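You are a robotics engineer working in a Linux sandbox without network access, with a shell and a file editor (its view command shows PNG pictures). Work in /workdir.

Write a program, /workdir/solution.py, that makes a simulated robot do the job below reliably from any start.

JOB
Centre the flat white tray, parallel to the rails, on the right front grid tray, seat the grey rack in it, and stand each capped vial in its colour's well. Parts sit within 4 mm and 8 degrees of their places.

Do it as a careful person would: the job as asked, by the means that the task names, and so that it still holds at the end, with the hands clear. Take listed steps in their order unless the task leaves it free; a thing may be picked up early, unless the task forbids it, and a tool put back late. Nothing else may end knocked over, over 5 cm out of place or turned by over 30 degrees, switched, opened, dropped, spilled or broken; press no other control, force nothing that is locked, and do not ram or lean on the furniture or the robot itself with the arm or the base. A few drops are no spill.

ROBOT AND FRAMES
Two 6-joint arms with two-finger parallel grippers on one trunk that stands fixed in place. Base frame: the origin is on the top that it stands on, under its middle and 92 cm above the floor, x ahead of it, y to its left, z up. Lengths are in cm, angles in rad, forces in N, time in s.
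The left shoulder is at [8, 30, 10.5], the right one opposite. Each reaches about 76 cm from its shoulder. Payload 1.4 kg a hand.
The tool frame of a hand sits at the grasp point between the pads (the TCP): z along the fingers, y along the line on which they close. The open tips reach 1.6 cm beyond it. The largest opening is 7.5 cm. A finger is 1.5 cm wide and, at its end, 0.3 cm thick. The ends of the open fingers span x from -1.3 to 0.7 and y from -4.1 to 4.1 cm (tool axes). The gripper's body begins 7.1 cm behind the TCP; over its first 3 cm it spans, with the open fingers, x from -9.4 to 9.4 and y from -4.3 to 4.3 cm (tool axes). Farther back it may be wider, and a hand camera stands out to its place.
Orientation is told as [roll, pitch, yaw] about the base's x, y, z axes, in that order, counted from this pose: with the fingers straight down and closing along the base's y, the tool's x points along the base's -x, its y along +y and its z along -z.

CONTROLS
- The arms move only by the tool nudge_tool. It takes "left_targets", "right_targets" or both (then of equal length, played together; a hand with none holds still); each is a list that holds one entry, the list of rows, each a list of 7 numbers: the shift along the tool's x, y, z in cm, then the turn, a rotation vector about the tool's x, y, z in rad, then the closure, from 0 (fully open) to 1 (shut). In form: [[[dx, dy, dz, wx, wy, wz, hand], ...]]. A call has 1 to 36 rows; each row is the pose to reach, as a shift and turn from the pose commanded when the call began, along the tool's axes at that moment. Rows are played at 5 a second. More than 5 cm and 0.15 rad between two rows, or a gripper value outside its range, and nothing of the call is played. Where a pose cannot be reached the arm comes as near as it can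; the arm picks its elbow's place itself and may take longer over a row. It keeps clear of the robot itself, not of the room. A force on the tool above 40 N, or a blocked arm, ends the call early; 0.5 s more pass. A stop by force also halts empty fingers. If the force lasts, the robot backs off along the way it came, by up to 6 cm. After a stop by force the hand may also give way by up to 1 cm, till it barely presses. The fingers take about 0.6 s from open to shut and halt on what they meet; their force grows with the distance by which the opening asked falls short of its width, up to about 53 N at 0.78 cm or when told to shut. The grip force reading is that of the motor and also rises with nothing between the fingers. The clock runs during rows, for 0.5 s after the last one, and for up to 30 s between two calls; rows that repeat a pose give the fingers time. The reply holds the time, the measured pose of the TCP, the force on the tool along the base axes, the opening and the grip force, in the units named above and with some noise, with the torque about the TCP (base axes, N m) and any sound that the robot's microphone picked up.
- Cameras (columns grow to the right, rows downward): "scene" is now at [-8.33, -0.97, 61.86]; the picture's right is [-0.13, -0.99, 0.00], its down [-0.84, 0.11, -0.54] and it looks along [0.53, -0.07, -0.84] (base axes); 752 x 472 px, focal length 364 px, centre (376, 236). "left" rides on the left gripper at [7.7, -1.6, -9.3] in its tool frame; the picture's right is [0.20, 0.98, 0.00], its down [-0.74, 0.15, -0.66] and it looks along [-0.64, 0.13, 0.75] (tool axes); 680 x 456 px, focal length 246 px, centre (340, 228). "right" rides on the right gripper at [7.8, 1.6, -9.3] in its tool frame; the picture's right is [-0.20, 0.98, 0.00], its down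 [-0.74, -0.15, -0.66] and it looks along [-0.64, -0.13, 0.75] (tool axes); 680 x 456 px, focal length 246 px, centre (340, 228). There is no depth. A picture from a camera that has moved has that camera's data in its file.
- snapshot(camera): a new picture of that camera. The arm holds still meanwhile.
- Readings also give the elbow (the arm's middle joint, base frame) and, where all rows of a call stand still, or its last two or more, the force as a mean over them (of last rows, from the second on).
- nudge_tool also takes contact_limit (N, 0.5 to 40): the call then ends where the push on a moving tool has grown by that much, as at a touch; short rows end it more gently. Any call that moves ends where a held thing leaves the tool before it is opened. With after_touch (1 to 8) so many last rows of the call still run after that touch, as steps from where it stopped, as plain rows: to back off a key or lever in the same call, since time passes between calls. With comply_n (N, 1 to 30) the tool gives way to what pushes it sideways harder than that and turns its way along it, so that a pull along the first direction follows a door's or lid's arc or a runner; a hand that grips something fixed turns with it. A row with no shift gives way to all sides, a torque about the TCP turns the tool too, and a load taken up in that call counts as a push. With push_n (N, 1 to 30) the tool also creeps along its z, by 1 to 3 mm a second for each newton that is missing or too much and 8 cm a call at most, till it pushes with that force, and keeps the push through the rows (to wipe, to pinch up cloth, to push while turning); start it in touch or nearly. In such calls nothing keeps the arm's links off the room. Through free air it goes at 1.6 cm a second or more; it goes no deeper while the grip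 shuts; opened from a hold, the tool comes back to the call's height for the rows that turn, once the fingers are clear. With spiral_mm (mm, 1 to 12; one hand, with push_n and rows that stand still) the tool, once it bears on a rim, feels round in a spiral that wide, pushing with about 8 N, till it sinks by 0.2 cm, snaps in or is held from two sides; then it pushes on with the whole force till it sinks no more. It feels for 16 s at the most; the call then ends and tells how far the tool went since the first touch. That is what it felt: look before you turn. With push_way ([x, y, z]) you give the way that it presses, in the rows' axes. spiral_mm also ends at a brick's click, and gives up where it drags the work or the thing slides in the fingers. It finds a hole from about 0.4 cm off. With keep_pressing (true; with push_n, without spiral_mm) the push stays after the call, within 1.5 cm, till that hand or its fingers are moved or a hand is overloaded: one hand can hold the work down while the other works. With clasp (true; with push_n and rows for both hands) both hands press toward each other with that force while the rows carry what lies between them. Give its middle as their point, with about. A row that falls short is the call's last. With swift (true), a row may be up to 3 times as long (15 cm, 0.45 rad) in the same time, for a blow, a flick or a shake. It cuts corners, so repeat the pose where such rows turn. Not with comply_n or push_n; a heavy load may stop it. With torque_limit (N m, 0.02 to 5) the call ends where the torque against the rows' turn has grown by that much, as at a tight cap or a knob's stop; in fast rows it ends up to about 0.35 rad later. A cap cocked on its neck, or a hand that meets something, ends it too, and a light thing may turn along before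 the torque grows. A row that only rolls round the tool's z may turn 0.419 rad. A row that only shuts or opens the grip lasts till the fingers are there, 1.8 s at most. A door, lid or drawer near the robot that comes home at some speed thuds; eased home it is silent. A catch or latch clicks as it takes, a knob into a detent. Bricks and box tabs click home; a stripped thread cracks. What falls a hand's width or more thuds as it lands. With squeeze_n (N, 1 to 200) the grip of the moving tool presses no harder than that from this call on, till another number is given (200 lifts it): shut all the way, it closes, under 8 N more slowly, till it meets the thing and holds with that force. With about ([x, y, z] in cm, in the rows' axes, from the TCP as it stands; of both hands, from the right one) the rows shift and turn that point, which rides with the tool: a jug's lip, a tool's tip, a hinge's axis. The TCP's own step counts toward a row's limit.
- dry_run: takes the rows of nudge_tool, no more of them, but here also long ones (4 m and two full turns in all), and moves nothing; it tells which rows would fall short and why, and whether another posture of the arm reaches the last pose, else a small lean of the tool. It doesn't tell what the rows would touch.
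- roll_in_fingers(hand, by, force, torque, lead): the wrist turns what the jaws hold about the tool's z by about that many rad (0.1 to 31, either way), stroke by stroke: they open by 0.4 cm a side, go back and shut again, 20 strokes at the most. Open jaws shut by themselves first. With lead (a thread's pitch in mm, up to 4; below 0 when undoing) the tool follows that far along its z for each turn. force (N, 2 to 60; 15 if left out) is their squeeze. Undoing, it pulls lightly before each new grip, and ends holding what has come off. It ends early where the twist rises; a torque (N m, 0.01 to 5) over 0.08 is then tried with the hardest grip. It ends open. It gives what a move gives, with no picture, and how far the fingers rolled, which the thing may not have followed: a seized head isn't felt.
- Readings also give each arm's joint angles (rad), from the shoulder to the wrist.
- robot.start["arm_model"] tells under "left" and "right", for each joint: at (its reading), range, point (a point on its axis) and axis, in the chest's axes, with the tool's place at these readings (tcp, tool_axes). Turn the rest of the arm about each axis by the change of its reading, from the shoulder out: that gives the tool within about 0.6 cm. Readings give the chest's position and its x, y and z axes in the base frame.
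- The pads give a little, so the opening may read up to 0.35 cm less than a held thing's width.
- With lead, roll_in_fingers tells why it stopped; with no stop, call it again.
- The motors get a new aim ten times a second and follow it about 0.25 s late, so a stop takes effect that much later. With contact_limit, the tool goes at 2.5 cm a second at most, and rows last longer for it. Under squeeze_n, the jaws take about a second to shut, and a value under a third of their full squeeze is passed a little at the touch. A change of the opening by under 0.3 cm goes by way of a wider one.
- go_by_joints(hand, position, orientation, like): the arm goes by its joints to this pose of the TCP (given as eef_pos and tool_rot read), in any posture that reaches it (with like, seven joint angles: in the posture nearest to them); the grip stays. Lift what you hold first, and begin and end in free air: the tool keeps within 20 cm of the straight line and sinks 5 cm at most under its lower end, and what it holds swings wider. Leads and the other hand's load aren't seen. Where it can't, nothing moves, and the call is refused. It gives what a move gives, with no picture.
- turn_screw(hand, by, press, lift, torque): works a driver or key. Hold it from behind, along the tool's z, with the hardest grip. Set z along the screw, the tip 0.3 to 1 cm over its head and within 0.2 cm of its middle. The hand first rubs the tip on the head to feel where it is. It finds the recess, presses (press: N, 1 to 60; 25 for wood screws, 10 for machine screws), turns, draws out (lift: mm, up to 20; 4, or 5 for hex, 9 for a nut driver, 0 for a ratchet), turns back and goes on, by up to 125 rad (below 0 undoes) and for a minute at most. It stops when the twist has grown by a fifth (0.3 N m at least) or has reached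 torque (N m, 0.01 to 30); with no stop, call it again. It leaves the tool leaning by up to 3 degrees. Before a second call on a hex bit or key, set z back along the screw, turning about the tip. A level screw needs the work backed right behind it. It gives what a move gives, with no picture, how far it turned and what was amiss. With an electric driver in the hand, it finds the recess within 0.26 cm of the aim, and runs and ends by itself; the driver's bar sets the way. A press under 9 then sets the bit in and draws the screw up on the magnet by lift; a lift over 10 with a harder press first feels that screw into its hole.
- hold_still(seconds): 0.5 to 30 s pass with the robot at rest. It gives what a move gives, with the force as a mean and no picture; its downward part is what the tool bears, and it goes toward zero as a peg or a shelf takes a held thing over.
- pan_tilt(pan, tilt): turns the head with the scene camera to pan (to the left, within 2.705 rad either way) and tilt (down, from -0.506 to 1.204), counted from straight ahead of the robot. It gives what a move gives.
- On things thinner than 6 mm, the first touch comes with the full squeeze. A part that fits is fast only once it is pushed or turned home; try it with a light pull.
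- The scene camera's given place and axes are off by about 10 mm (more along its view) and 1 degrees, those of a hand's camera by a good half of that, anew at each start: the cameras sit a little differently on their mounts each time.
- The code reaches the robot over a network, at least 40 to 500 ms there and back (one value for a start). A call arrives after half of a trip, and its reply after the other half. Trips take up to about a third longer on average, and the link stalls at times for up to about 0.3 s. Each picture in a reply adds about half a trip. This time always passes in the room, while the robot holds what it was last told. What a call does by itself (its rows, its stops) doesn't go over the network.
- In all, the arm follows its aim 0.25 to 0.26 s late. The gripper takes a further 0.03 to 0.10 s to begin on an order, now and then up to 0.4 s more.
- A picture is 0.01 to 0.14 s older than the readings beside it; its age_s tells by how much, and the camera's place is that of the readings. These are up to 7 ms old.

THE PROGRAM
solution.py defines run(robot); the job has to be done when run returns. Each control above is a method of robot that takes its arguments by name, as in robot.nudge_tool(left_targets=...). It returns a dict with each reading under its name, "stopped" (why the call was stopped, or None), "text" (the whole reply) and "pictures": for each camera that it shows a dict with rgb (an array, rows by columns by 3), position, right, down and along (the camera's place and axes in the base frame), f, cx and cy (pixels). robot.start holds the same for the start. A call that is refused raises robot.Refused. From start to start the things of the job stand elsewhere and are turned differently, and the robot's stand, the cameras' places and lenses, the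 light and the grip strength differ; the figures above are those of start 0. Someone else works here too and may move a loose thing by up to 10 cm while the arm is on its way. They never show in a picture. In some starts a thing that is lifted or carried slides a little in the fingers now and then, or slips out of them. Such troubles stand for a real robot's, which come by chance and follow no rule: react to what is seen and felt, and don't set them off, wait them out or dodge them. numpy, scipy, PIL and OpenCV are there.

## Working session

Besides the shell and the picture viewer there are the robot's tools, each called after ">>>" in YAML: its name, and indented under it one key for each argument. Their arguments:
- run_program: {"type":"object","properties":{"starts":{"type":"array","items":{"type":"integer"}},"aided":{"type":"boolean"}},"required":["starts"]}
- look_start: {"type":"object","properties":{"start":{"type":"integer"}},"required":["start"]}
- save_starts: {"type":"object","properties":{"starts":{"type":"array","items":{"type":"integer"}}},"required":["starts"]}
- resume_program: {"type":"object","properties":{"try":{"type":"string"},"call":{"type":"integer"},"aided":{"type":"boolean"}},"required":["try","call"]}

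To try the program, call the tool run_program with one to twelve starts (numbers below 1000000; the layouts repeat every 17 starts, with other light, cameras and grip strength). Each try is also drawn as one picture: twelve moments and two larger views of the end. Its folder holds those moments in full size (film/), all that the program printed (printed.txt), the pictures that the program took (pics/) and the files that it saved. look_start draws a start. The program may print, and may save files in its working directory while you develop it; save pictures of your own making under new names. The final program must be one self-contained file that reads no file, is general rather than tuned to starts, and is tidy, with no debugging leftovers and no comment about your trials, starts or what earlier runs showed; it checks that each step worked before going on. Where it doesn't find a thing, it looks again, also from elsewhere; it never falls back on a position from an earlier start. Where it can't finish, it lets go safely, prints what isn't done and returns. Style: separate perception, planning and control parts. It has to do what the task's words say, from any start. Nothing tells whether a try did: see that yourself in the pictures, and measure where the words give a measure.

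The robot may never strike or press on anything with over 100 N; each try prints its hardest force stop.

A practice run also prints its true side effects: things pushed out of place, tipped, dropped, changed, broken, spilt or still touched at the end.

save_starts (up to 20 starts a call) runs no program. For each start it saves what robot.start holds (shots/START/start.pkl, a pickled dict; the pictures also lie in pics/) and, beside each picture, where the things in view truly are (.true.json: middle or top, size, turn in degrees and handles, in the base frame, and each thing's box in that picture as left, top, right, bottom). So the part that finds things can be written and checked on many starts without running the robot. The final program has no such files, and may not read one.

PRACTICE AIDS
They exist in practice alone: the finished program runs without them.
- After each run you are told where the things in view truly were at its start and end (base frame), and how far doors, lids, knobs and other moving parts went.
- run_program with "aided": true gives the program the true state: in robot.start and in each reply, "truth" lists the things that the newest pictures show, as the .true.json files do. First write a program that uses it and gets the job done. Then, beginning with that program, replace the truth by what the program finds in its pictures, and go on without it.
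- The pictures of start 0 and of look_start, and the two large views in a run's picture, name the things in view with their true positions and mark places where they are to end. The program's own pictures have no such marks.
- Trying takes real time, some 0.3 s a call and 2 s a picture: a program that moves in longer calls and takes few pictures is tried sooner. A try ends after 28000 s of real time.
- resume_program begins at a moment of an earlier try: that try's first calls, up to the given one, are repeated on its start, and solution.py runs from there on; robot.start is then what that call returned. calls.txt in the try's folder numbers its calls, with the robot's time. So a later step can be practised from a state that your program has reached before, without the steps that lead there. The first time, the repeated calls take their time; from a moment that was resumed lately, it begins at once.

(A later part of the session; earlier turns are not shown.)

View /workdir/pics/m0.png

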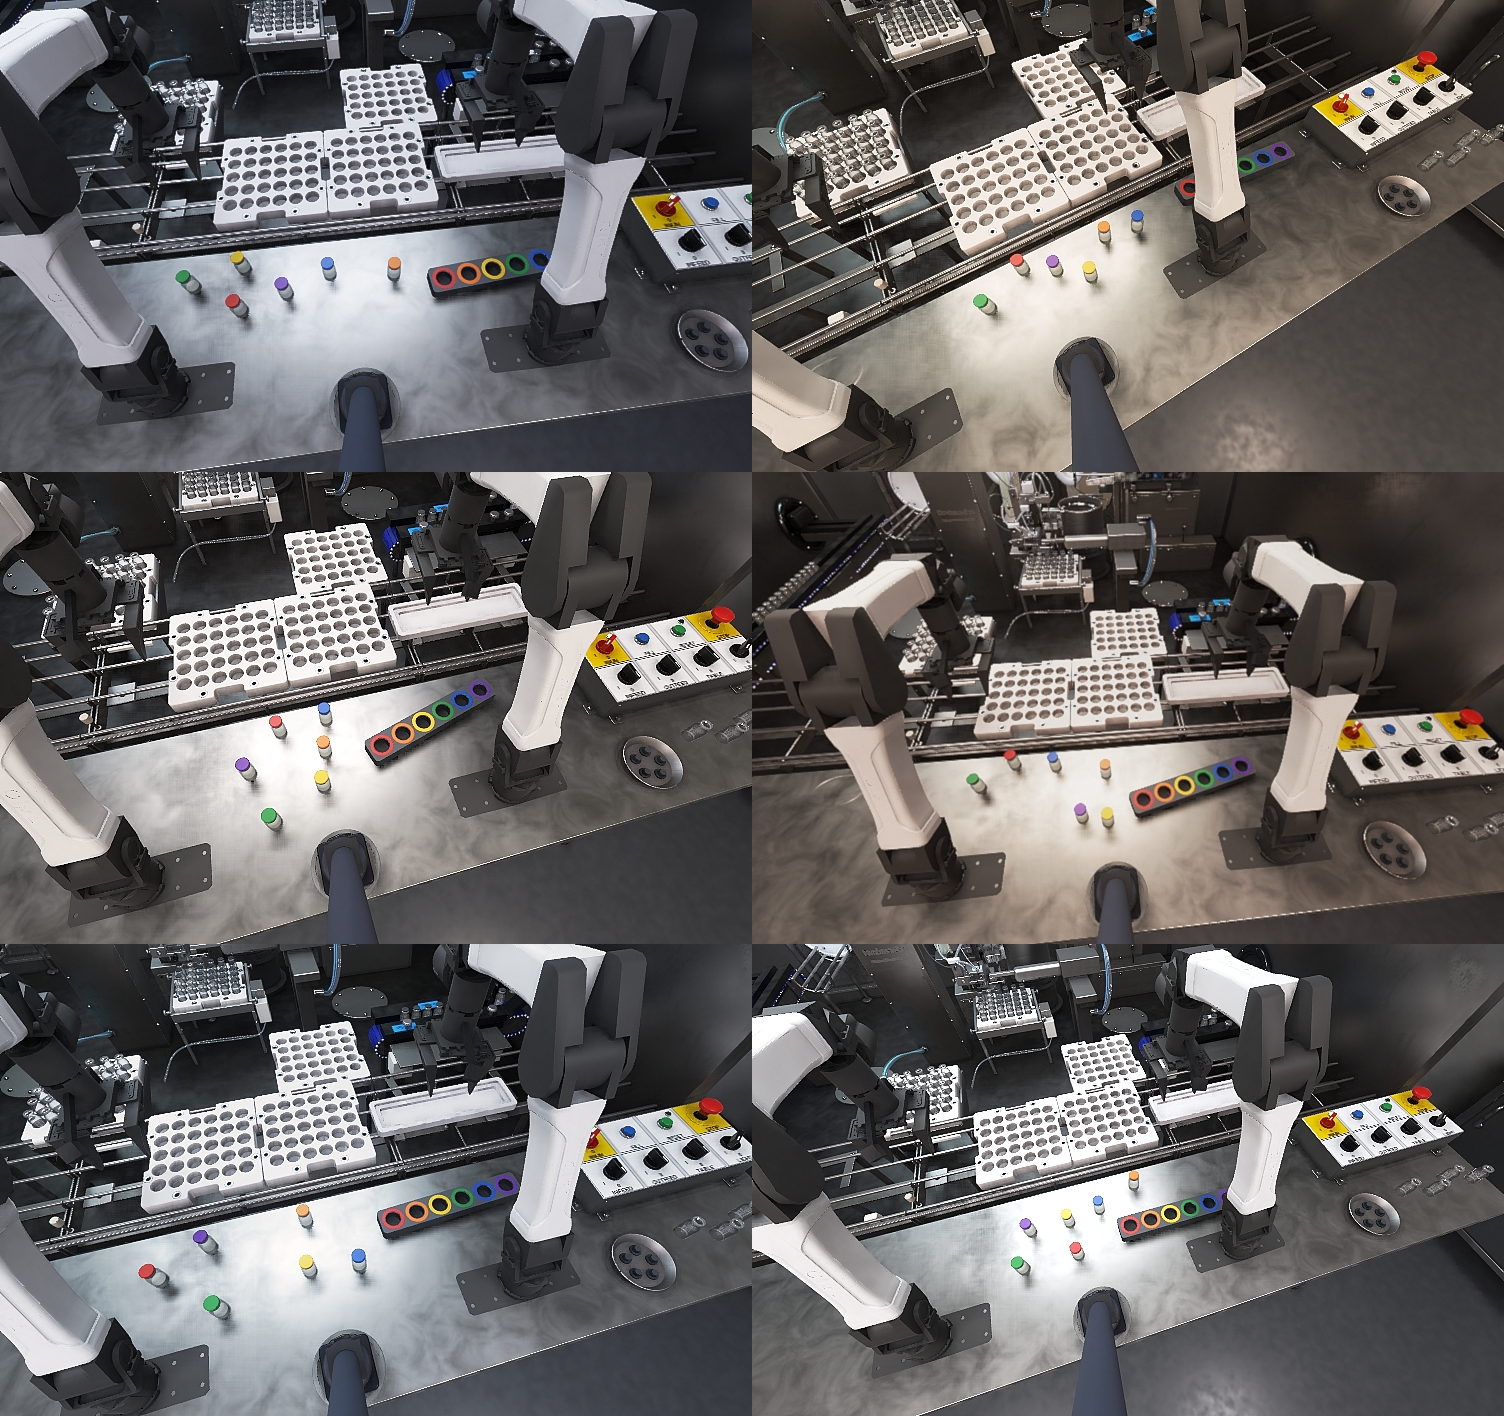

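View /workdir/pics/m1.png

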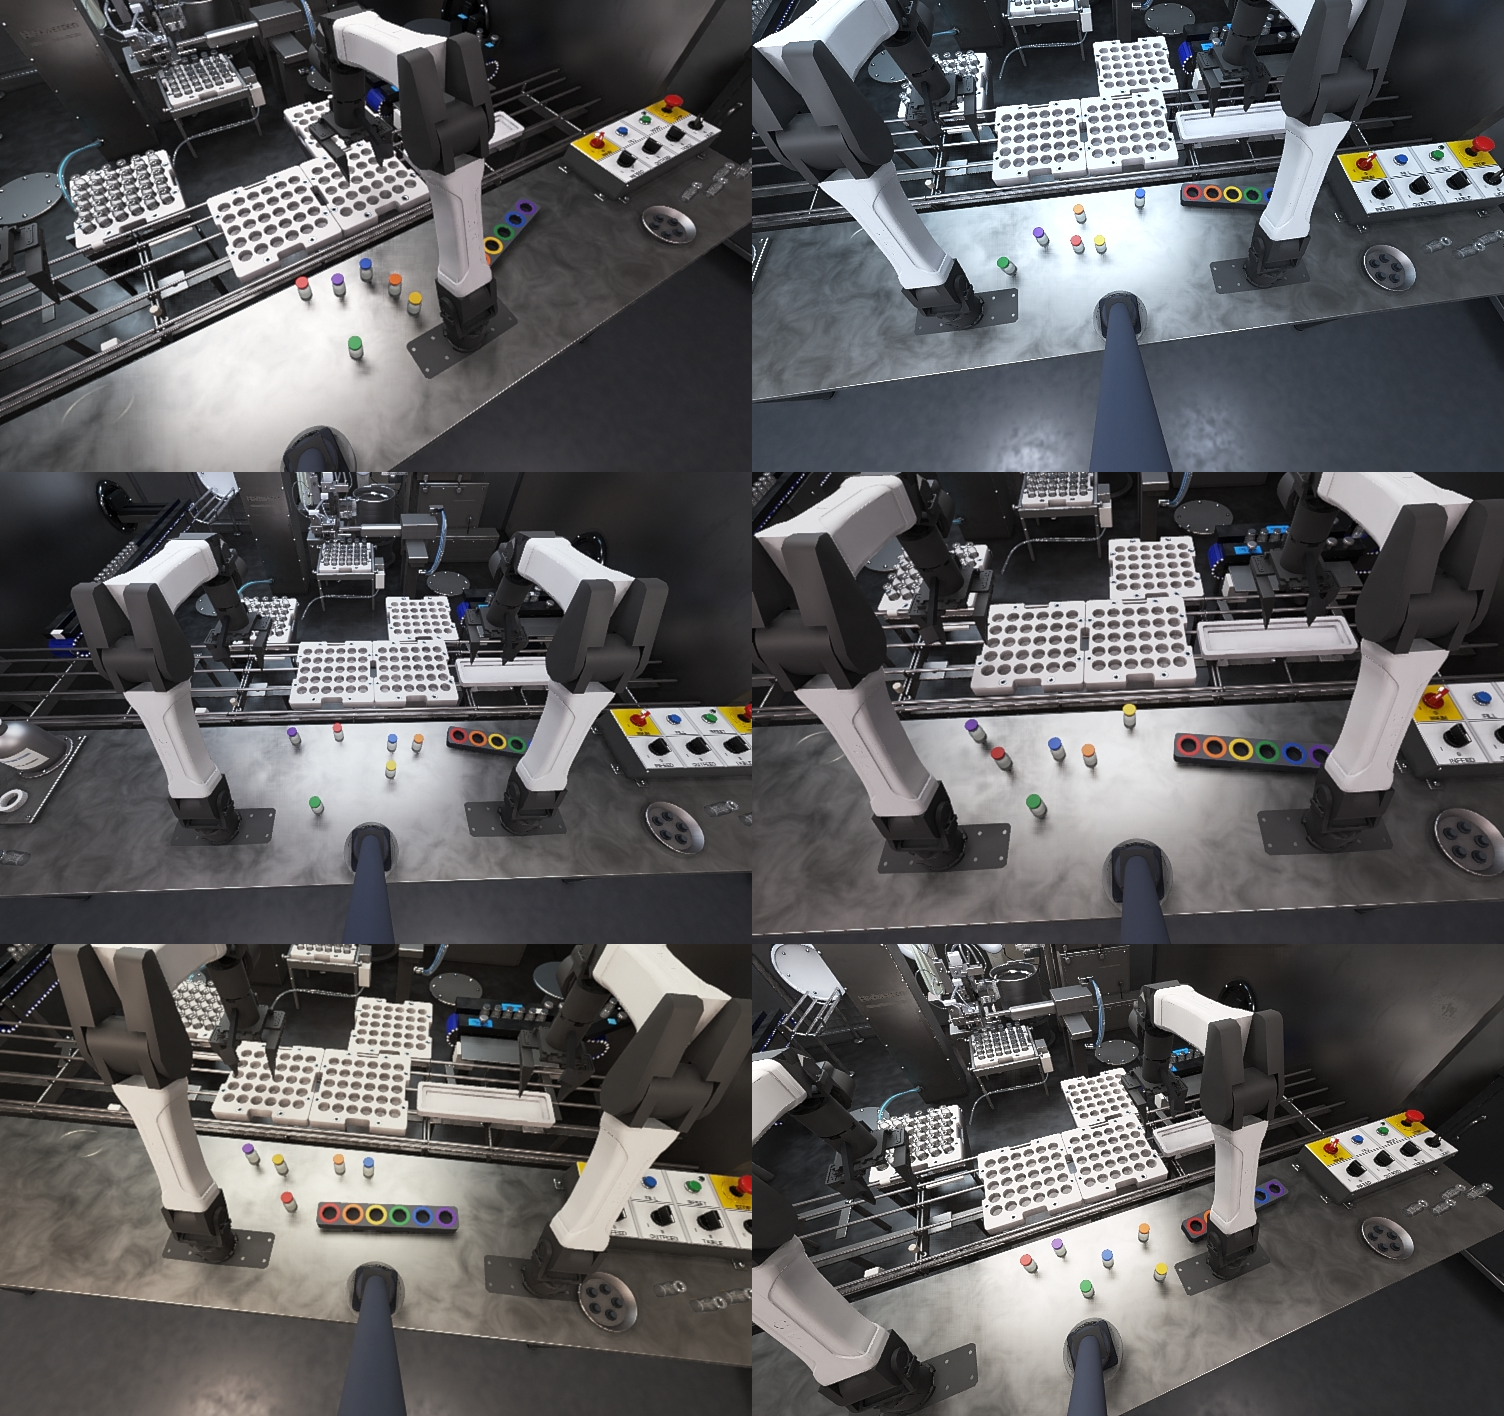

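```bash
cd /workdir; python3 -c "
import json,pickle
for i in range(17):
    t=json.load(open(f'shots/{i}/pics/000_scene.true.json'))['things']
    s=pickle.load(open(f'shots/{i}/start.pkl','rb'))
    p=s['pictures']
    print(i,s['head pan, tilt'],p['scene']['position'],p['scene']['f'],p['left']['f'],p['right']['f'],s['right_eef_pos'],s['left_eef_pos'],s['chest position'])
    print('   ',' | '.join(f\"{x['name'].split()[0][:4]} {x['centre'][:2]} {x.get('yaw')} {x.get('size')}\" for x in t if x['name'].split()[0] in ('flat','grey','central')))
    print('   ',' | '.join(f\"{x['name'].split()[0][:4]} {x['centre'][:2]}\" for x in t if 'capped' in x['name']),set(tuple(x['size']) for x in t if 'capped' in x['name']), set(x['name'] for x in t)-set(x['name'] for x in json.load(open(f'shots/0/pics/000_scene.true.json'))['things']))
"
```

```text
0 [-0.126, 1.007] [-8.33 -0.97 61.86] 364.2 246.0 246.0 [39.8, -29.33, 12.43] [39.68, 29.36, 11.7] [0.0, 0.01, 10.49]
    flat [46.3, -37.0] -90.0 [32.2, 9.4, 1.8] | grey [19.5, -27.0] -86.0 [27.4, 4.7, 2.4] | cent [46.6, -7.6] -90.0 [22.0, 23.2, 2.8]
    gree [23.3, 28.3] | red- [17.8, 19.5] | purp [19.9, 11.8] | yell [25.8, 19.5] | blue [22.7, 4.0] | oran [21.3, -7.4] {(2.5, 2.5, 5.2)} set()
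1 [-0.538, 1.077] [-9.83 -3.68 61.34] 352.9 246.0 246.0 [39.88, -29.42, 12.45] [39.76, 29.38, 11.59] [0.0, 0.0, 10.5]
    flat [41.3, -52.0] -90.0 [32.2, 9.4, 1.8] | grey [20.1, -45.3] -95.0 [27.4, 4.7, 2.4] | cent [41.6, -22.6] -90.0 [22.0, 23.2, 2.8]
    gree [18.2, 10.2] | red- [22.1, 2.3] | purp [18.8, -3.0] | yell [14.5, -8.0] | blue [19.3, -20.5] | oran [20.4, -14.0] {(2.5, 2.5, 5.2)} set()
2 [-0.253, 1.056] [-8.88 -1.84 61.49] 370.4 246.0 246.0 [39.88, -29.56, 12.87] [39.83, 29.44, 12.67] [0.0, 0.01, 10.5]
    flat [46.3, -37.0] -90.0 [32.2, 9.4, 1.8] | grey [21.0, -21.2] -73.0 [27.4, 4.7, 2.4] | cent [46.6, -7.6] -90.0 [22.0, 23.2, 2.8]
    gree [9.7, 9.7] | red- [25.6, 6.6] | purp [19.0, 12.8] | yell [13.7, 0.9] | blue [26.1, -2.0] | oran [19.7, -0.6] {(2.5, 2.5, 5.2)} set()
3 [-0.099, 0.885] [-7.45 -0.86 62.85] 310.6 246.0 246.0 [39.8, -29.42, 12.48] [39.87, 29.41, 11.71] [0.02, 0.01, 10.5]
    flat [46.3, -32.0] -90.0 [32.2, 9.4, 1.8] | grey [19.0, -17.3] -76.0 [27.4, 4.7, 2.4] | cent [46.6, -2.6] -90.0 [22.0, 23.2, 2.8]
    gree [22.5, 27.1] | red- [27.3, 20.5] | purp [14.4, 5.9] | yell [13.1, 0.9] | blue [26.0, 11.6] | oran [23.3, 0.8] {(2.5, 2.5, 5.2)} {'main switch'}
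4 [-0.264, 0.974] [-8.3  -2.07 62.1 ] 362.1 246.0 246.0 [39.72, -29.51, 12.52] [39.68, 29.37, 11.8] [0.01, 0.01, 10.49]
    flat [46.3, -32.0] -90.0 [32.2, 9.4, 1.8] | grey [21.9, -24.0] -87.0 [27.4, 4.7, 2.4] | cent [46.6, -2.6] -90.0 [22.0, 23.2, 2.8]
    gree [13.6, 17.7] | red- [21.3, 27.3] | purp [25.2, 19.2] | yell [16.3, 3.2] | blue [15.1, -5.0] | oran [25.6, 2.2] {(2.5, 2.5, 5.2)} {'infeed switch', 'main switch'}
5 [-0.284, 1.028] [-8.73 -2.12 61.7 ] 299.1 246.0 246.0 [39.83, -29.43, 12.75] [39.77, 29.45, 12.45] [0.01, 0.01, 10.51]
    flat [46.3, -42.0] -90.0 [32.2, 9.4, 1.8] | grey [15.5, -21.1] -90.0 [27.4, 4.7, 2.4] | cent [46.6, -12.6] -90.0 [22.0, 23.2, 2.8]
    gree [13.6, 12.9] | red- [13.2, 1.9] | purp [21.0, 10.5] | yell [20.7, 2.3] | blue [21.8, -4.7] | oran [25.6, -13.8] {(2.5, 2.5, 5.2)} set()
6 [-0.511, 0.911] [-8.66 -4.12 62.63] 369.6 246.0 246.0 [39.76, -29.48, 12.52] [39.71, 29.41, 11.76] [0.0, 0.0, 10.5]
    flat [46.3, -62.0] -90.0 [32.2, 9.4, 1.8] | grey [17.7, -47.5] -73.0 [27.4, 4.7, 2.4] | cent [46.6, -32.6] -90.0 [22.0, 23.2, 2.8]
    gree [12.3, -12.2] | red- [26.7, -9.3] | purp [24.2, -15.1] | yell [14.0, -24.9] | blue [24.5, -20.9] | oran [18.9, -23.9] {(2.5, 2.5, 5.2)} set()
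7 [-0.126, 1.136] [-9.35 -0.84 60.93] 308.5 246.0 246.0 [39.82, -29.39, 12.5] [39.8, 29.36, 11.76] [-0.0, -0.0, 10.51]
    flat [46.3, -37.0] -90.0 [32.2, 9.4, 1.8] | grey [23.6, -30.8] -101.0 [27.4, 4.7, 2.4] | cent [46.6, -7.6] -90.0 [22.0, 23.2, 2.8]
    gree [13.4, 21.4] | red- [16.2, 7.0] | purp [19.0, 14.5] | yell [15.6, 2.2] | blue [25.5, -7.6] | oran [23.4, 6.0] {(2.5, 2.5, 5.2)} set()
8 [-0.03, 0.929] [-7.71 -0.25 62.48] 286.3 246.0 246.0 [39.54, -29.45, 12.82] [39.75, 29.41, 12.37] [0.01, -0.01, 10.51]
    flat [46.3, -42.0] -90.0 [32.2, 9.4, 1.8] | grey [22.4, -32.5] -102.0 [27.4, 4.7, 2.4] | cent [46.6, -12.6] -90.0 [22.0, 23.2, 2.8]
    gree [8.9, 11.0] | red- [26.0, 7.4] | purp [25.3, 17.8] | yell [16.2, -4.6] | blue [22.9, -5.3] | oran [22.7, -11.3] {(2.5, 2.5, 5.2)} set()
9 [-0.058, 1.014] [-8.34 -0.44 61.8 ] 380.5 246.0 246.0 [39.84, -29.44, 12.52] [39.74, 29.42, 11.79] [0.01, -0.0, 10.5]
    flat [46.3, -32.0] -90.0 [32.2, 9.4, 1.8] | grey [19.3, -21.3] -98.0 [27.4, 4.7, 2.4] | cent [46.6, -2.6] -90.0 [22.0, 23.2, 2.8]
    gree [11.2, 15.5] | red- [19.7, 22.2] | purp [25.5, 27.7] | yell [27.1, -0.1] | blue [21.1, 12.8] | oran [19.5, 7.1] {(2.5, 2.5, 5.2)} {'main switch'}
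10 [0.117, 1.075] [-8.85  0.84 61.35] 326.1 246.0 246.0 [39.82, -29.58, 12.5] [39.79, 29.42, 11.66] [0.0, -0.01, 10.51]
    flat [46.3, -22.0] -90.0 [32.2, 9.4, 1.8] | grey [14.6, -1.1] -86.0 [27.4, 4.7, 2.4] | cent [46.6, 7.4] -90.0 [22.0, 23.2, 2.8]
    red- [15.0, 18.2] | purp [24.9, 28.4] | yell [23.1, 21.8] | blue [24.4, 3.7] | oran [24.5, 9.8] {(2.5, 2.5, 5.2)} {'outfeed switch', 'infeed switch', 'fill button', 'reset button'}
11 [-0.368, 0.953] [-8.41 -2.92 62.28] 290.9 246.0 246.0 [39.82, -29.48, 12.56] [39.78, 29.4, 11.85] [-0.01, -0.01, 10.5]
    flat [41.3, -47.0] -90.0 [32.2, 9.4, 1.8] | grey [15.9, -39.3] -85.0 [27.4, 4.7, 2.4] | cent [41.6, -17.6] -90.0 [22.0, 23.2, 2.8]
    gree [10.3, -1.8] | red- [19.3, 7.8] | purp [20.4, 1.3] | yell [8.2, -16.3] | blue [14.6, -7.4] | oran [17.3, -16.5] {(2.5, 2.5, 5.2)} set()
12 [-0.279, 1.014] [-8.61 -2.11 61.8 ] 313.9 246.0 246.0 [39.82, -29.37, 12.48] [39.68, 29.36, 11.68] [0.0, -0.02, 10.49]
    flat [46.3, -42.0] -90.0 [32.2, 9.4, 1.8] | grey [26.3, -28.4] -90.0 [27.4, 4.7, 2.4] | cent [46.6, -12.6] -90.0 [22.0, 23.2, 2.8]
    gree [25.0, 24.3] | red- [21.3, 11.6] | purp [16.4, -0.7] | yell [15.7, -10.3] | blue [26.5, 3.9] | oran [25.8, -9.9] {(2.5, 2.5, 5.2)} set()
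13 [-0.663, 1.047] [-10.14  -4.57  61.55] 326.9 246.0 246.0 [39.8, -29.49, 12.53] [39.75, 29.44, 11.86] [-0.0, -0.0, 10.5]
    flat [41.3, -47.0] -90.0 [32.2, 9.4, 1.8] | grey [17.9, -37.2] -104.0 [27.4, 4.7, 2.4] | cent [41.6, -17.6] -90.0 [22.0, 23.2, 2.8]
    gree [10.3, 11.4] | red- [21.3, 12.5] | purp [14.9, 1.3] | yell [21.7, -3.4] | blue [10.7, -17.2] | oran [14.4, -5.0] {(2.5, 2.5, 5.2)} set()
14 [-0.524, 1.134] [-10.19  -3.35  60.93] 290.5 246.0 246.0 [39.78, -29.35, 12.53] [39.76, 29.38, 11.81] [-0.01, -0.0, 10.51]
    flat [46.3, -47.0] -90.0 [32.2, 9.4, 1.8] | grey [21.5, -35.1] -105.0 [27.4, 4.7, 2.4] | cent [46.6, -17.6] -90.0 [22.0, 23.2, 2.8]
    gree [22.9, 19.6] | red- [10.1, -4.8] | purp [24.7, 6.5] | yell [22.6, 1.6] | blue [18.0, -5.5] | oran [26.3, -18.0] {(2.5, 2.5, 5.2)} set()
15 [-0.401, 1.018] [-8.72 -3.08 61.34] 341.2 246.0 246.0 [39.81, -29.51, 12.45] [39.77, 29.44, 10.63] [-0.01, -0.0, 10.5]
    flat [46.3, -62.0] -90.0 [32.2, 9.4, 1.8] | grey [18.8, -46.3] -69.0 [27.4, 4.7, 2.4] | cent [46.6, -32.6] -90.0 [22.0, 23.2, 2.8]
    gree [9.9, -14.1] | red- [19.8, -2.7] | purp [20.7, -8.2] | yell [15.4, -20.7] | blue [20.7, -16.9] | oran [17.1, -25.9] {(2.5, 2.5, 5.2)} set()
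16 [0.108, 1.056] [-8.69  0.8  61.49] 313.5 246.0 246.0 [39.67, -29.45, 12.69] [39.75, 29.36, 13.21] [-0.0, -0.0, 10.5]
    flat [46.3, -22.0] -90.0 [32.2, 9.4, 1.8] | grey [16.3, -6.1] -120.0 [27.4, 4.7, 2.4] | cent [46.6, 7.4] -90.0 [22.0, 23.2, 2.8]
    red- [23.1, 31.9] | purp [11.0, 17.0] | yell [17.9, 22.6] | blue [22.9, 20.6] | oran [19.8, 15.3] {(2.5, 2.5, 5.2)} {'outfeed switch', 'turntable switch', 'reset button'}
```

```bash
cd /workdir; python3 -c "
from PIL import Image
M=Image.new('RGB',(1360,1368))
for j,i in enumerate([3,9,10,16,12,1]):
    M.paste(Image.open(f'shots/{i}/pics/000_right.png').rotate(180),((j%2)*680,(j//2)*456))
M.save('pics/a.png')
"
```

```text
(no output)
```

View /workdir/pics/a.png

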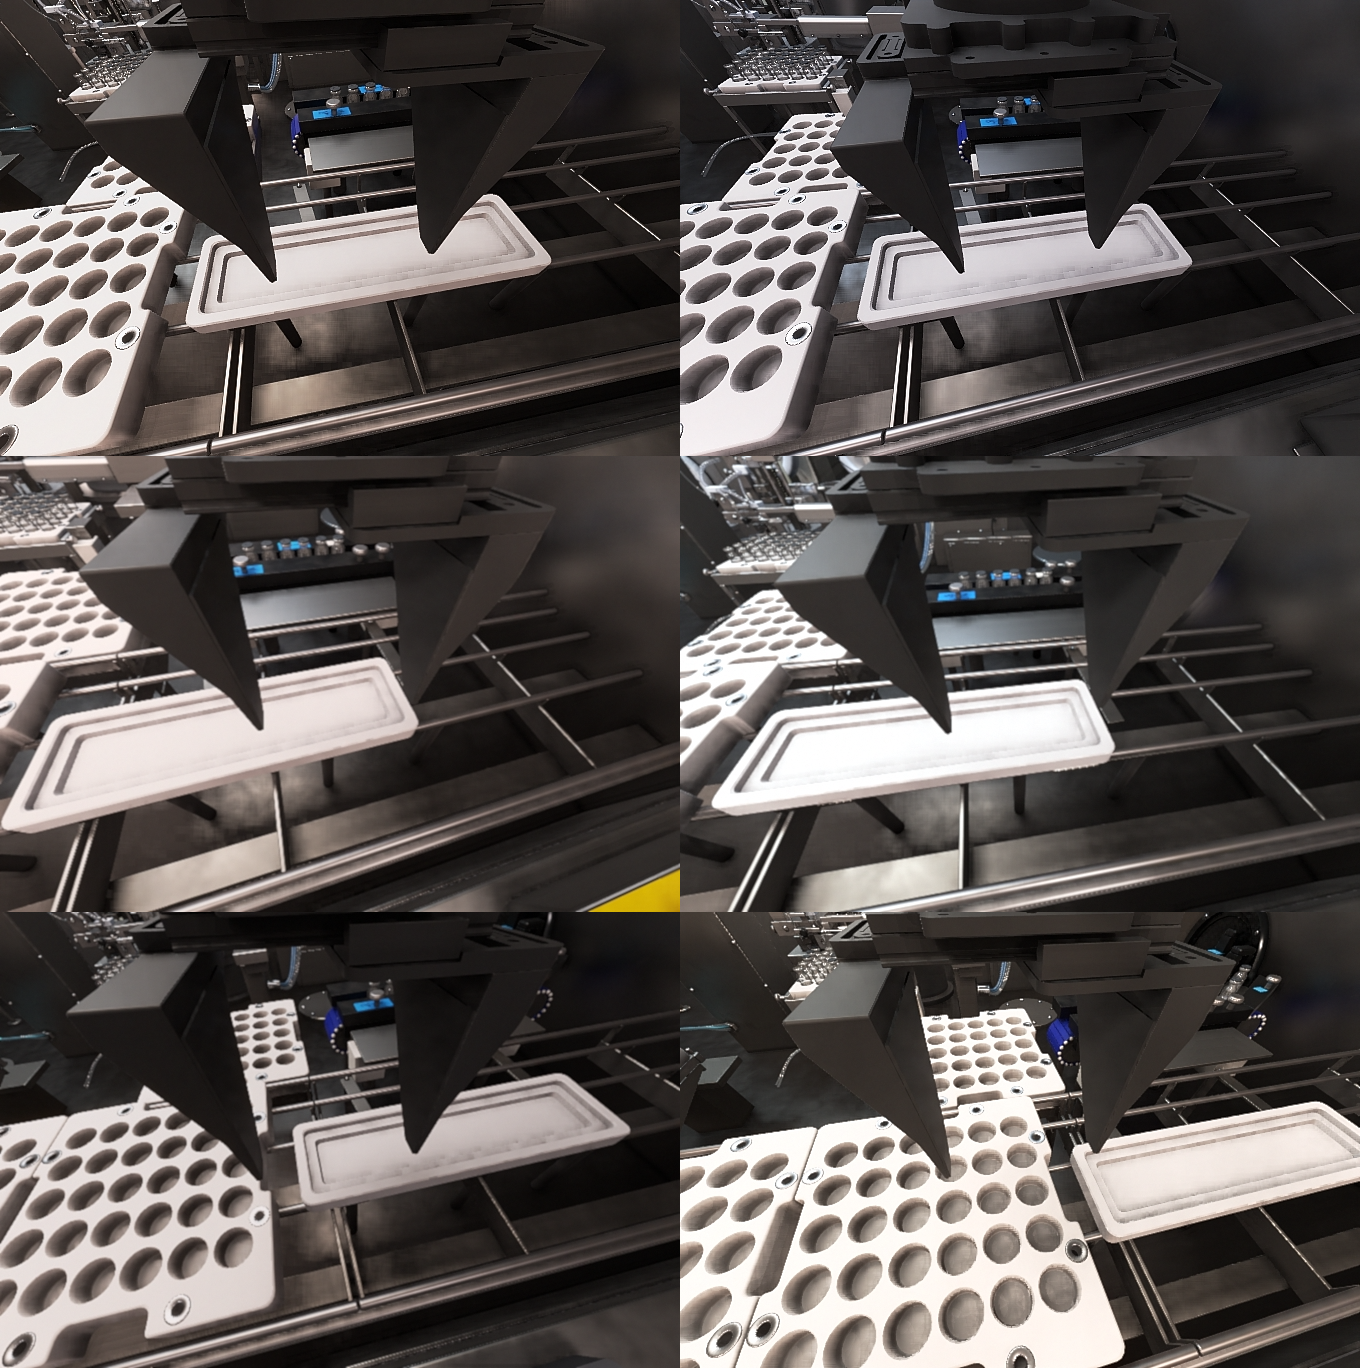

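```bash
mkdir -p /workdir/dev; cd /workdir; cat > dev/kin.py <<'E'
import numpy as np, pickle
from scipy.spatial.transform import Rotation as Rot
from scipy.optimize import least_squares
DOWN=np.diag([-1.,1,-1])
def tool_R(rpy): return Rot.from_euler('xyz',rpy).as_matrix()@DOWN
def rv(v): return Rot.from_rotvec(v).as_matrix()
class Kin:
    def __init__(s,start,side):
        m=start['arm_model'][side]; idx=[0,1,3,4,5,6]
        c=np.array(start['chest position'])
        s.at=np.array(m['at'])[idx]; s.rng=np.array(m['range'])[idx]
        s.pt=np.array(m['point'])[idx]+c; s.ax=np.array(m['axis'])[idx]; s.ax/=np.linalg.norm(s.ax,axis=1)[:,None]
        s.tcp=np.array(m['tcp'])+c; s.R=np.array(m['tool_axes']).T
    def fk(s,q):
        p=s.tcp.copy(); R=s.R.copy()
        Rs=Rot.from_rotvec(s.ax*(q-s.at)[:,None]).as_matrix()
        for i in range(5,-1,-1):
            p=s.pt[i]+Rs[i]@(p-s.pt[i]); R=Rs[i]@R
        return p,R
    def ik(s,p,R,q0=None,margin=0.03):
        def f(q):
            a,B=s.fk(q); return np.r_[a-p,20*Rot.from_matrix(B@R.T).as_rotvec()]
        lo,hi=s.rng[:,0]+margin,s.rng[:,1]-margin
        r=least_squares(f,np.clip(s.at if q0 is None else q0,lo+1e-6,hi-1e-6),bounds=(lo,hi))
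        return r.x,np.linalg.norm(r.fun)
def load(i): return pickle.load(open(f'/workdir/shots/{i}/start.pkl','rb'))
E
cd dev; python3 -c "
from kin import *
np.set_printoptions(precision=2,suppress=True,linewidth=200)
for i in range(17):
    s=load(i)
    o=[]
    for h in ('right','left'):
        R=tool_R(s[h+'_tool_rot']); p=np.array(s[h+'_eef_pos']); c=s['pictures'][h]
        o+=[R.T@(c['position']-p),R.T@c['along'],R.T@c['right']]
    print(i,*o)
s=load(0);k=Kin(s,'right')
print(k.R,tool_R(s['right_tool_rot']))
# reach, closing line along base x
for y in (-62,-52,-42,-32,-22,-12.6,-7.6,-2.6,7.4):
  for yaw in (90,-90):
    o=[]
    for tilt in range(-50,51,10):
        R=rv([0,0,np.radians(yaw)])@DOWN@rv([0,np.radians(tilt),0])
        ok=[k.ik(np.array([x,y,z]),R) for x,z in ((42,4),(42,8),(46.6,5),(46.6,9))]
        o.append(''.join('#' if e<0.05 and q[2]>0.25 else '.' for q,e in ok))
    print(y,yaw,*o)
"
```

```text
0 [ 7.62  1.5  -9.32] [-0.64 -0.13  0.75] [-0.2   0.98  0.  ] [ 7.89 -1.57 -9.32] [-0.64  0.13  0.75] [ 0.2   0.98 -0.  ]
1 [ 7.85  1.79 -9.3 ] [-0.64 -0.13  0.75] [-0.2   0.98 -0.  ] [ 7.63 -1.75 -9.31] [-0.64  0.13  0.75] [ 0.2   0.98 -0.  ]
2 [ 7.66  1.52 -9.31] [-0.64 -0.13  0.75] [-0.2   0.98 -0.  ] [ 7.84 -1.58 -9.33] [-0.64  0.13  0.75] [ 0.2   0.98 -0.  ]
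3 [ 7.78  1.48 -9.31] [-0.64 -0.13  0.75] [-0.2   0.98 -0.  ] [ 7.82 -1.52 -9.33] [-0.64  0.13  0.75] [ 0.2   0.98 -0.  ]
4 [ 7.6   1.56 -9.31] [-0.64 -0.13  0.75] [-0.2   0.98 -0.  ] [ 7.82 -1.62 -9.32] [-0.64  0.14  0.75] [ 0.2   0.98 -0.  ]
5 [ 7.59  1.49 -9.31] [-0.64 -0.13  0.75] [-0.2   0.98  0.  ] [ 7.89 -1.51 -9.36] [-0.64  0.13  0.75] [0.2  0.98 0.  ]
6 [ 7.69  1.41 -9.29] [-0.64 -0.13  0.75] [-0.2   0.98 -0.  ] [ 7.85 -1.49 -9.32] [-0.64  0.13  0.75] [ 0.2   0.98 -0.  ]
7 [ 7.6   1.54 -9.31] [-0.64 -0.13  0.75] [-0.2   0.98 -0.  ] [ 7.87 -1.6  -9.34] [-0.64  0.13  0.75] [ 0.2   0.98 -0.  ]
8 [ 7.62  1.7  -9.3 ] [-0.64 -0.13  0.75] [-0.2   0.98 -0.  ] [ 7.84 -1.72 -9.31] [-0.64  0.13  0.75] [0.2  0.98 0.  ]
9 [ 7.67  1.44 -9.29] [-0.64 -0.13  0.75] [-0.2   0.98 -0.  ] [ 7.87 -1.52 -9.34] [-0.64  0.13  0.75] [ 0.2   0.98 -0.  ]
10 [ 7.79  1.77 -9.31] [-0.64 -0.13  0.75] [-0.2   0.98 -0.  ] [ 7.72 -1.74 -9.34] [-0.64  0.13  0.75] [ 0.2   0.98 -0.  ]
11 [ 7.66  1.53 -9.29] [-0.64 -0.13  0.75] [-0.2   0.98 -0.  ] [ 7.87 -1.6  -9.33] [-0.64  0.13  0.75] [ 0.2   0.98 -0.  ]
12 [ 7.92  1.54 -9.29] [-0.64 -0.13  0.75] [-0.2   0.98  0.  ] [ 7.64 -1.51 -9.34] [-0.64  0.13  0.75] [0.2  0.98 0.  ]
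13 [ 7.7   1.77 -9.31] [-0.64 -0.13  0.75] [-0.2   0.98 -0.  ] [ 7.7  -1.76 -9.36] [-0.64  0.13  0.75] [ 0.2   0.98 -0.  ]
14 [ 7.76  1.37 -9.32] [-0.64 -0.13  0.75] [-0.2   0.98 -0.  ] [ 7.79 -1.47 -9.35] [-0.64  0.13  0.75] [ 0.2   0.98 -0.  ]
15 [ 7.73  1.43 -9.27] [-0.64 -0.13  0.75] [-0.2   0.98 -0.  ] [ 7.85 -1.45 -9.34] [-0.64  0.13  0.75] [ 0.2   0.98 -0.  ]
16 [ 7.87  1.74 -9.3 ] [-0.64 -0.13  0.75] [-0.2   0.98  0.  ] [ 7.61 -1.67 -9.34] [-0.64  0.13  0.75] [ 0.2   0.98 -0.  ]
[[-1.    0.   -0.01]
 [ 0.    1.    0.01]
 [ 0.01  0.01 -1.  ]] [[-1.    0.   -0.01]
 [ 0.    1.    0.01]
 [ 0.01  0.01 -1.  ]]
-62 90 .... .... .... .... .... .... .... .... .... .... ....
-62 -90 #### #### #### ###. #... .... .... .... .... .... ....
-52 90 .... .... .... .... .... #### #### #### #### #### ####
-52 -90 #### #### #### #### #### ###. #... .... .... .... ....
-42 90 .... .... .... ###. #### #### #### #### #### #### ####
-42 -90 #### #### #### #### #### #### #### ###. #... .... ....
-32 90 ..#. ###. #### #### #### #### #### #### #### #### ####
-32 -90 #### #### #### #### #### #### #### #### #### #### ###.
-22 90 #### #### #### #### #### #### #### #### ###. #... ....
-22 -90 .... .... ###. #### #### #### #### #### #### #### ####
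-12.6 90 #### #### #### #### #### #### ###. #... .... .... ....
-12.6 -90 .... .... .... ..#. #### #### #### #### #### #### ####
-7.6 90 #### #### #### #### #### ###. #... .... .... .... ....
-7.6 -90 .... .... .... .... .... ..## #### #### #### #### ####
-2.6 90 #### #### #### #### ###. #... .... .... .... .... ....
-2.6 -90 .... .... .... .... .... .... .... ..## #### #### ..##
7.4 90 #### #### ###. #... .... .... .... .... .... .... ....
7.4 -90 .... .... .... .... .... .... .... .... .... .... ....
```

```bash
cd /workdir; cat > solution.py <<'E'
import numpy as np, pickle, time
from scipy.spatial.transform import Rotation as Rot
DOWN=np.diag([-1.,1,-1])
def rv(v): return Rot.from_rotvec(v).as_matrix()
def ori(yaw,tilt): return rv([0,0,np.radians(yaw)])@DOWN@rv([0,np.radians(tilt),0])
def run(robot):
    log=[]
    def rec(tag,r):
        log.append((tag,r)); print('==',tag,list(r.get('pictures',{}) or {}),time.time()%1000); print(r['text'])
    def go(h,p,R):
        try:
            r=robot.go_by_joints(hand=h,position=list(map(float,p)),orientation=list(map(float,Rot.from_matrix(R@DOWN.T).as_euler('xyz'))))
            rec(('go',h,p,R),r); return True
        except robot.Refused as e:
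            print('refused',p,e); return False
    def snap(c): rec(('snap',c),robot.snapshot(camera=c))
    rec('start',robot.start)
    snap('right')
    rec('n',robot.nudge_tool(right_targets=[[[0,0,0,0,0,0,0.5]]]))
    snap('right')
    rec('n',robot.nudge_tool(right_targets=[[[0,0,0,0,0,0,1]]]))
    snap('right')
    rec('n',robot.nudge_tool(right_targets=[[[0,0,0,0,0,0,0]]]))
    for p,yaw,tilt in [((40,-32,10),90,0),((43,-32,6),90,0),((43,-32,6),-90,0),((44,-30,10),90,35),((44,-32,10),-90,35),((33,-30,14),0,25),((38,-8,12),0,0),((40,-5,10),90,-15),((40,-8,16),45,-10),((40,-6,10),-80,30),((22,-20,8),90,0),((22,-18,8),90,30),((22,-3,10),60,0),((22,0,7),60,0),((16,0,10),70,20)]:
        if go('right',p,ori(yaw,tilt)):
            snap('right')
    snap('scene')
    pickle.dump(log,open('log.pkl','wb'))
E
```

```text
(no output)
```

>>> run_program:
  starts: [3]
  aided: true

```text
start 3: the program ran to its end; ended at 22 s after 35 calls; force stops 0; side effects: none; picture: runs/003_start3/film.png
truly, at the start (base frame, cm): flat white tray middle [46.3, -32.0, 0.9], turned -90.0 degrees; grey sample rack middle [19.0, -17.3, 1.2], turned -76.0 degrees; green-capped vial middle [22.5, 27.1, 2.6], turned -150.0 degrees; red-capped vial middle [27.3, 20.5, 2.6], turned -89.0 degrees; purple-capped vial middle [14.4, 5.9, 2.6], turned -65.0 degrees; yellow-capped vial middle [13.1, 0.9, 2.6], turned -61.0 degrees; blue-capped vial middle [26.0, 11.6, 2.6], turned -86.0 degrees; orange-capped vial middle [23.3, 0.8, 2.6], turned -91.0 degrees; left grid tray middle [46.6, 19.6, 1.4], turned -90.0 degrees; lane stop peg middle [37.0, 45.5, 0.8], slid to 0.0 (shut 0.0, open 2.5); main switch middle [25.2, -52.5, 7.1], turned to 60.0 degrees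 (shut 0.0, open 60.0); glass vial middle [64.3, 38.1, 1.9], turned -151.0 degrees; glass vial middle [64.3, 41.3, 1.9], turned 172.0 degrees; central grid tray middle [46.6, -2.6, 1.4], turned -90.0 degrees; glass vial middle [64.3, 44.6, 1.9], turned 135.0 degrees; glass vial middle [67.9, 38.1, 1.9], turned 71.0 degrees
truly, at the end (base frame, cm): flat white tray middle [46.3, -32.0, 0.9], turned -90.0 degrees; grey sample rack middle [19.0, -17.3, 1.2], turned -76.0 degrees; green-capped vial middle [22.5, 27.1, 2.6], turned -150.0 degrees; red-capped vial middle [27.3, 20.5, 2.6], turned -89.0 degrees; purple-capped vial middle [14.4, 5.9, 2.6], turned -65.0 degrees; yellow-capped vial middle [13.1, 0.9, 2.6], turned -61.0 degrees; blue-capped vial middle [26.0, 11.6, 2.6], turned -86.0 degrees; orange-capped vial middle [23.3, 0.8, 2.6], turned -91.0 degrees; left grid tray middle [46.6, 19.6, 1.4], turned -90.0 degrees; lane stop peg middle [37.0, 45.5, 0.8], slid to 0.0 (shut 0.0, open 2.5); central grid tray middle [46.6, -2.6, 1.4], turned -90.0 degrees; glass vial middle [64.3, 38.1, 1.9], turned -151.0 degrees; glass vial middle [64.3, 41.3, 1.9], turned 172.0 degrees; glass vial middle [64.3, 44.6, 1.9], turned 135.0 degrees; glass vial middle [67.9, 38.1, 1.9], turned 71.0 degrees; glass vial middle [67.9, 41.3, 1.9], turned 34.0 degrees
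truly, parts that move: lane stop peg slides from 0 (shut) to 25 (open) mm: 0 at the start, 0 to 0 on the way, 0 at the end; main switch turns from 0 (shut) to 60 (open) degrees: 60 at the start, 60 to 60 on the way, 60 at the end; infeed switch turns from 0 (shut) to 60 (open) degrees: 0 at the start, 0 to 0 on the way, 0 at the end
21.82, -17.52, 7.21]
right_tool_rot: [0.032, 0.464, 1.597]
right_wrist_force: [-1.4, -2.3, -0.6]
right_ft_torque: [-0.01, 0.02, 0.0]
right_width: 7.51
right_grip_force: 0.0
right_joint angles: [0.979, 0.237, 0.0, 1.95, 1.36, 1.806, -0.562]
right_elbow: [10.59, -23.05, 36.4]
chest position: [0.02, 0.01, 10.5]
chest axes: [[1.0, 0.0, 0.0], [0.0, 1.0, 0.0], [0.0, 0.0, 1.0]]
head pan, tilt: [-0.099, 0.885]
== ('snap', 'right') ['right'] 188.41148161888123
taken
== ('go', 'right', (22, -3, 10), array([[-0.5      , -0.8660254,  0.       ],
       [-0.8660254,  0.5      ,  0.       ],
       [ 0.       ,  0.       , -1.       ]])) [] 189.46269178390503
time: 20.5
left_eef_pos: [39.88, 29.39, 11.71]
left_tool_rot: [-0.011, 0.002, 0.004]
left_wrist_force: [-0.2, -0.9, -0.4]
left_ft_torque: [-0.01, -0.01, 0.02]
left_width: 7.48
left_grip_force: 0.1
left_joint angles: [0.01, 0.435, 0.0, 1.326, 1.382, 1.56, 0.014]
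left_elbow: [19.24, 30.0, 34.53]
right_eef_pos: [22.62, -4.05, 10.49]
right_tool_rot: [-0.042, 0.002, 1.11]
right_wrist_force: [-1.6, -2.1, 0.9]
right_ft_torque: [-0.08, -0.07, 0.01]
right_width: 7.51
right_grip_force: 0.1
right_joint angles: [1.035, 0.305, 0.0, 1.552, 1.283, 1.613, -0.077]
right_elbow: [11.06, -21.28, 35.86]
chest position: [0.02, 0.01, 10.5]
chest axes: [[1.0, 0.0, 0.0], [0.0, 1.0, 0.0], [0.0, 0.0, 1.0]]
head pan, tilt: [-0.099, 0.885]
== ('snap', 'right') ['right'] 190.9238121509552
taken
== ('go', 'right', (22, 0, 7), array([[-0.5      , -0.8660254,  0.       ],
       [-0.8660254,  0.5      ,  0.       ],
       [ 0.       ,  0.       , -1.       ]])) [] 191.76540160179138
time: 21.4
left_eef_pos: [39.88, 29.39, 11.71]
left_tool_rot: [-0.011, 0.002, 0.004]
left_wrist_force: [0.0, 0.2, -0.1]
left_ft_torque: [0.03, 0.0, 0.01]
left_width: 7.48
left_grip_force: 0.0
left_joint angles: [0.01, 0.435, 0.0, 1.326, 1.382, 1.56, 0.014]
left_elbow: [19.24, 30.0, 34.53]
right_eef_pos: [21.88, -1.12, 7.13]
right_tool_rot: [-0.012, 0.026, 1.061]
right_wrist_force: [-1.6, -2.0, -2.4]
right_ft_torque: [-0.1, 0.0, 0.05]
right_width: 7.51
right_grip_force: 0.0
right_joint angles: [1.072, 0.429, 0.0, 1.518, 1.22, 1.581, 0.01]
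right_elbow: [12.29, -18.73, 34.68]
chest position: [0.02, 0.01, 10.5]
chest axes: [[1.0, 0.0, 0.0], [0.0, 1.0, 0.0], [0.0, 0.0, 1.0]]
head pan, tilt: [-0.099, 0.885]
== ('snap', 'right') ['right'] 193.15104269981384
taken
refused (16, 0, 10) it found no way there; nothing moved
== ('snap', 'scene') ['scene'] 195.17282676696777
taken
```

```bash
cd /workdir; ls runs/003_start3 runs/003_start3/pics | head -80 | tr '\n' ' '; cat runs/003_start3/calls.txt | cut -c1-150 | head -12; grep -E "^(==|refused|right_eef|right_tool|right_wrist|time|right_width| +\[.*\]\]\)\))" runs/003_start3/printed.txt | sed -e 's/array.*//' -e 's/^ .*))//' | tr '\n' ' ' | sed 's/==/\n/g' | cut -c1-250; sed -n 24,50p runs/003_start3/printed.txt
```

```text
runs/003_start3: calls.txt film film.png log.pkl pics printed.txt solution.py  runs/003_start3/pics: 000_left.json 000_left.png 000_right.json 000_right.png 000_scene.json 000_scene.png 001_right.json 001_right.png 003_right.json 003_right.png 005_right.json 005_right.png 008_right.json 008_right.png 011_right.json 011_right.png 013_right.json 013_right.png 015_right.json 015_right.png 018_right.json 018_right.png 021_right.json 021_right.png 023_right.json 023_right.png 025_right.json 025_right.png 028_right.json 028_right.png 030_right.json 030_right.png 032_right.json 032_right.png 034_right.json 034_right.png 036_right.json 036_right.png 039_scene.json 039_scene.png 1 0.1 s snapshot
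2 1.1 s nudge_tool
3 1.2 s snapshot
4 2.2 s nudge_tool
5 2.3 s snapshot
6 3.5 s nudge_tool
7 4.8 s go_by_joints
8 4.8 s snapshot
9 5.7 s go_by_joints
10 5.8 s snapshot
11 7.6 s go_by_joints
12 7.7 s snapshot

 start ['scene', 'right', 'left'] 155.7786090373993 time: 0.0 right_eef_pos: [39.8, -29.42, 12.48] right_tool_rot: [0.012, 0.011, -0.005] right_wrist_force: [0.8, 0.2, 1.1] right_width: 7.49 
 ('snap', 'right') ['right'] 156.9005527496338 
 n [] 157.69973278045654 time: 1.1 right_eef_pos: [39.8, -29.37, 12.47] right_tool_rot: [0.012, 0.009, -0.005] right_wrist_force: [-0.6, -0.8, 0.2] right_width: 3.84 
 ('snap', 'right') ['right'] 158.7159707546234 
 n [] 159.6424262523651 time: 2.2 right_eef_pos: [39.79, -29.36, 12.52] right_tool_rot: [0.012, 0.009, -0.004] right_wrist_force: [-0.6, 0.5, -0.1] right_width: 0.0 
 ('snap', 'right') ['right'] 160.619877576828 
 n [] 161.37730503082275 time: 3.5 right_eef_pos: [39.79, -29.38, 12.52] right_tool_rot: [0.012, 0.009, -0.005] right_wrist_force: [0.1, 0.7, -0.9] right_width: 7.51 
 ('go', 'right', (40, -32, 10),   [] 162.41358852386475 time: 4.8 right_eef_pos: [39.32, -32.04, 9.62] right_tool_rot: [0.031, -0.005, 1.461] right_wrist_force: [2.9, -0.2, 0.6] right_width: 7.51 
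 ('snap', 'right') ['right'] 164.13408708572388 
 ('go', 'right', (43, -32, 6),   [] 164.93904733657837 time: 5.7 right_eef_pos: [42.0, -31.94, 6.15] right_tool_rot: [0.026, -0.009, 1.553] right_wrist_force: [-1.5, 0.2, -1.4] right_width: 7.51 
 ('snap', 'right') ['right'] 166.21538043022156 
 ('go', 'right', (43, -32, 6),   [] 167.64959359169006 time: 7.6 right_eef_pos: [42.11, -31.6, 6.26] right_tool_rot: [0.002, 0.009, -1.48] right_wrist_force: [-3.1, 0.8, -1.1] right_width: 7.51 
 ('snap', 'right') ['right'] 169.22847747802734 
 ('go', 'right', (44, -30, 10),   [] 170.47658801078796 time: 9.3 right_eef_pos: [43.38, -29.66, 9.78] right_tool_rot: [-0.072, 0.566, 1.443] right_wrist_force: [-3.5, -1.0, -0.7] right_width: 7.51 
 ('snap', 'right') ['right'] 171.423823595047 
 ('go', 'right', (44, -32, 10),   [] 172.95323705673218 time: 11.0 right_eef_pos: [43.09, -32.63, 9.58] right_tool_rot: [0.051, 0.546, -1.448] right_wrist_force: [-3.4, 1.9, -0.7] right_width: 7.51 
 ('snap', 'right') ['right'] 174.2381763458252 refused (33, -30, 14) it found no way there; nothing moved 
 ('go', 'right', (38, -8, 12),   [] 175.9344449043274 time: 12.5 right_eef_pos: [37.44, -6.82, 12.08] right_tool_rot: [0.051, 0.017, -0.033] right_wrist_force: [-3.3, -0.4, -1.5] right_width: 7.51 
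 ('snap', 'right') ['right'] 176.96366548538208 
 ('go', 'right', (40, -5, 10),   [] 178.0819947719574 time: 13.8 right_eef_pos: [39.58, -5.63, 9.32] right_tool_rot: [0.042, -0.216, 1.454] right_wrist_force: [3.4, 2.2, 1.8] right_width: 7.51 
 ('snap', 'right') ['right'] 179.2578296661377 
 ('go', 'right', (40, -8, 16),   [] 180.20532321929932 time: 14.9 right_eef_pos: [40.64, -7.37, 16.35] right_tool_rot: [-0.001, -0.227, 0.883] right_wrist_force: [-2.6, -1.7, -1.2] right_width: 7.51 
 ('snap', 'right') ['right'] 181.88236117362976 
 ('go', 'right', (40, -6, 10),   [] 182.77863836288452 time: 16.5 right_eef_pos: [39.38, -6.62, 8.75] right_tool_rot: [0.004, 0.476, -1.306] right_wrist_force: [3.1, 0.8, 0.8] right_width: 7.51 
 ('snap', 'right') ['right'] 183.94008421897888 
 ('go', 'right', (22, -20, 8),   [] 185.40265154838562 time: 18.2 right_eef_pos: [21.73, -19.37, 7.99] right_tool_rot: [0.016, -0.023, 1.47] right_wrist_force: [2.3, 1.1, 0.8] right_width: 7.51 
 ('snap', 'right') ['right'] 186.45782709121704 
 ('go', 'right', (22, -18, 8),   [] 187.45734429359436 time: 19.4 right_eef_pos: [21.82, -17.52, 7.21] right_tool_rot: [0.032, 0.464, 1.597] right_wrist_force: [-1.4, -2.3, -0.6] right_width: 7.51 
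 ('snap', 'right') ['right'] 188.41148161888123 
 ('go', 'right', (22, -3, 10),   [] 189.46269178390503 time: 20.5 right_eef_pos: [22.62, -4.05, 10.49] right_tool_rot: [-0.042, 0.002, 1.11] right_wrist_force: [-1.6, -2.1, 0.9] right_width: 7.51 
 ('snap', 'right') ['right'] 190.9238121509552 
 ('go', 'right', (22, 0, 7),   [] 191.76540160179138 time: 21.4 right_eef_pos: [21.88, -1.12, 7.13] right_tool_rot: [-0.012, 0.026, 1.061] right_wrist_force: [-1.6, -2.0, -2.4] right_width: 7.51 
 ('snap', 'right') ['right'] 193.15104269981384 refused (16, 0, 10) it found no way there; nothing moved 
 ('snap', 'scene') ['scene'] 195.17282676696777 
== n [] 157.69973278045654
time: 1.1
left_eef_pos: [39.88, 29.38, 11.71]
left_tool_rot: [-0.011, 0.002, 0.004]
left_wrist_force: [-0.4, 0.3, 0.1]
left_mean force: [-0.15, 0.16, 0.07]
left_ft_torque: [0.01, 0.0, -0.01]
left_width: 7.48
left_grip_force: 0.1
left_joint angles: [0.01, 0.435, 0.0, 1.326, 1.382, 1.56, 0.014]
left_elbow: [18.82, 30.03, 34.32]
right_eef_pos: [39.8, -29.37, 12.47]
right_tool_rot: [0.012, 0.009, -0.005]
right_wrist_force: [-0.6, -0.8, 0.2]
right_mean force: [-0.16, 0.32, 0.29]
right_ft_torque: [-0.01, 0.02, -0.01]
right_width: 3.84
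right_grip_force: 0.1
right_joint angles: [0.01, 0.442, 0.0, 1.285, 1.424, 1.559, 0.014]
right_elbow: [19.39, -30.21, 34.4]
right joints allow a turn about the tool's z of: [2.094, -2.094]
chest position: [0.02, 0.01, 10.5]
chest axes: [[1.0, 0.0, 0.0], [0.0, 1.0, 0.0], [0.0, 0.0, 1.0]]
head pan, tilt: [-0.099, 0.885]
== ('snap', 'right') ['right'] 158.7159707546234
taken
== n [] 159.6424262523651
```

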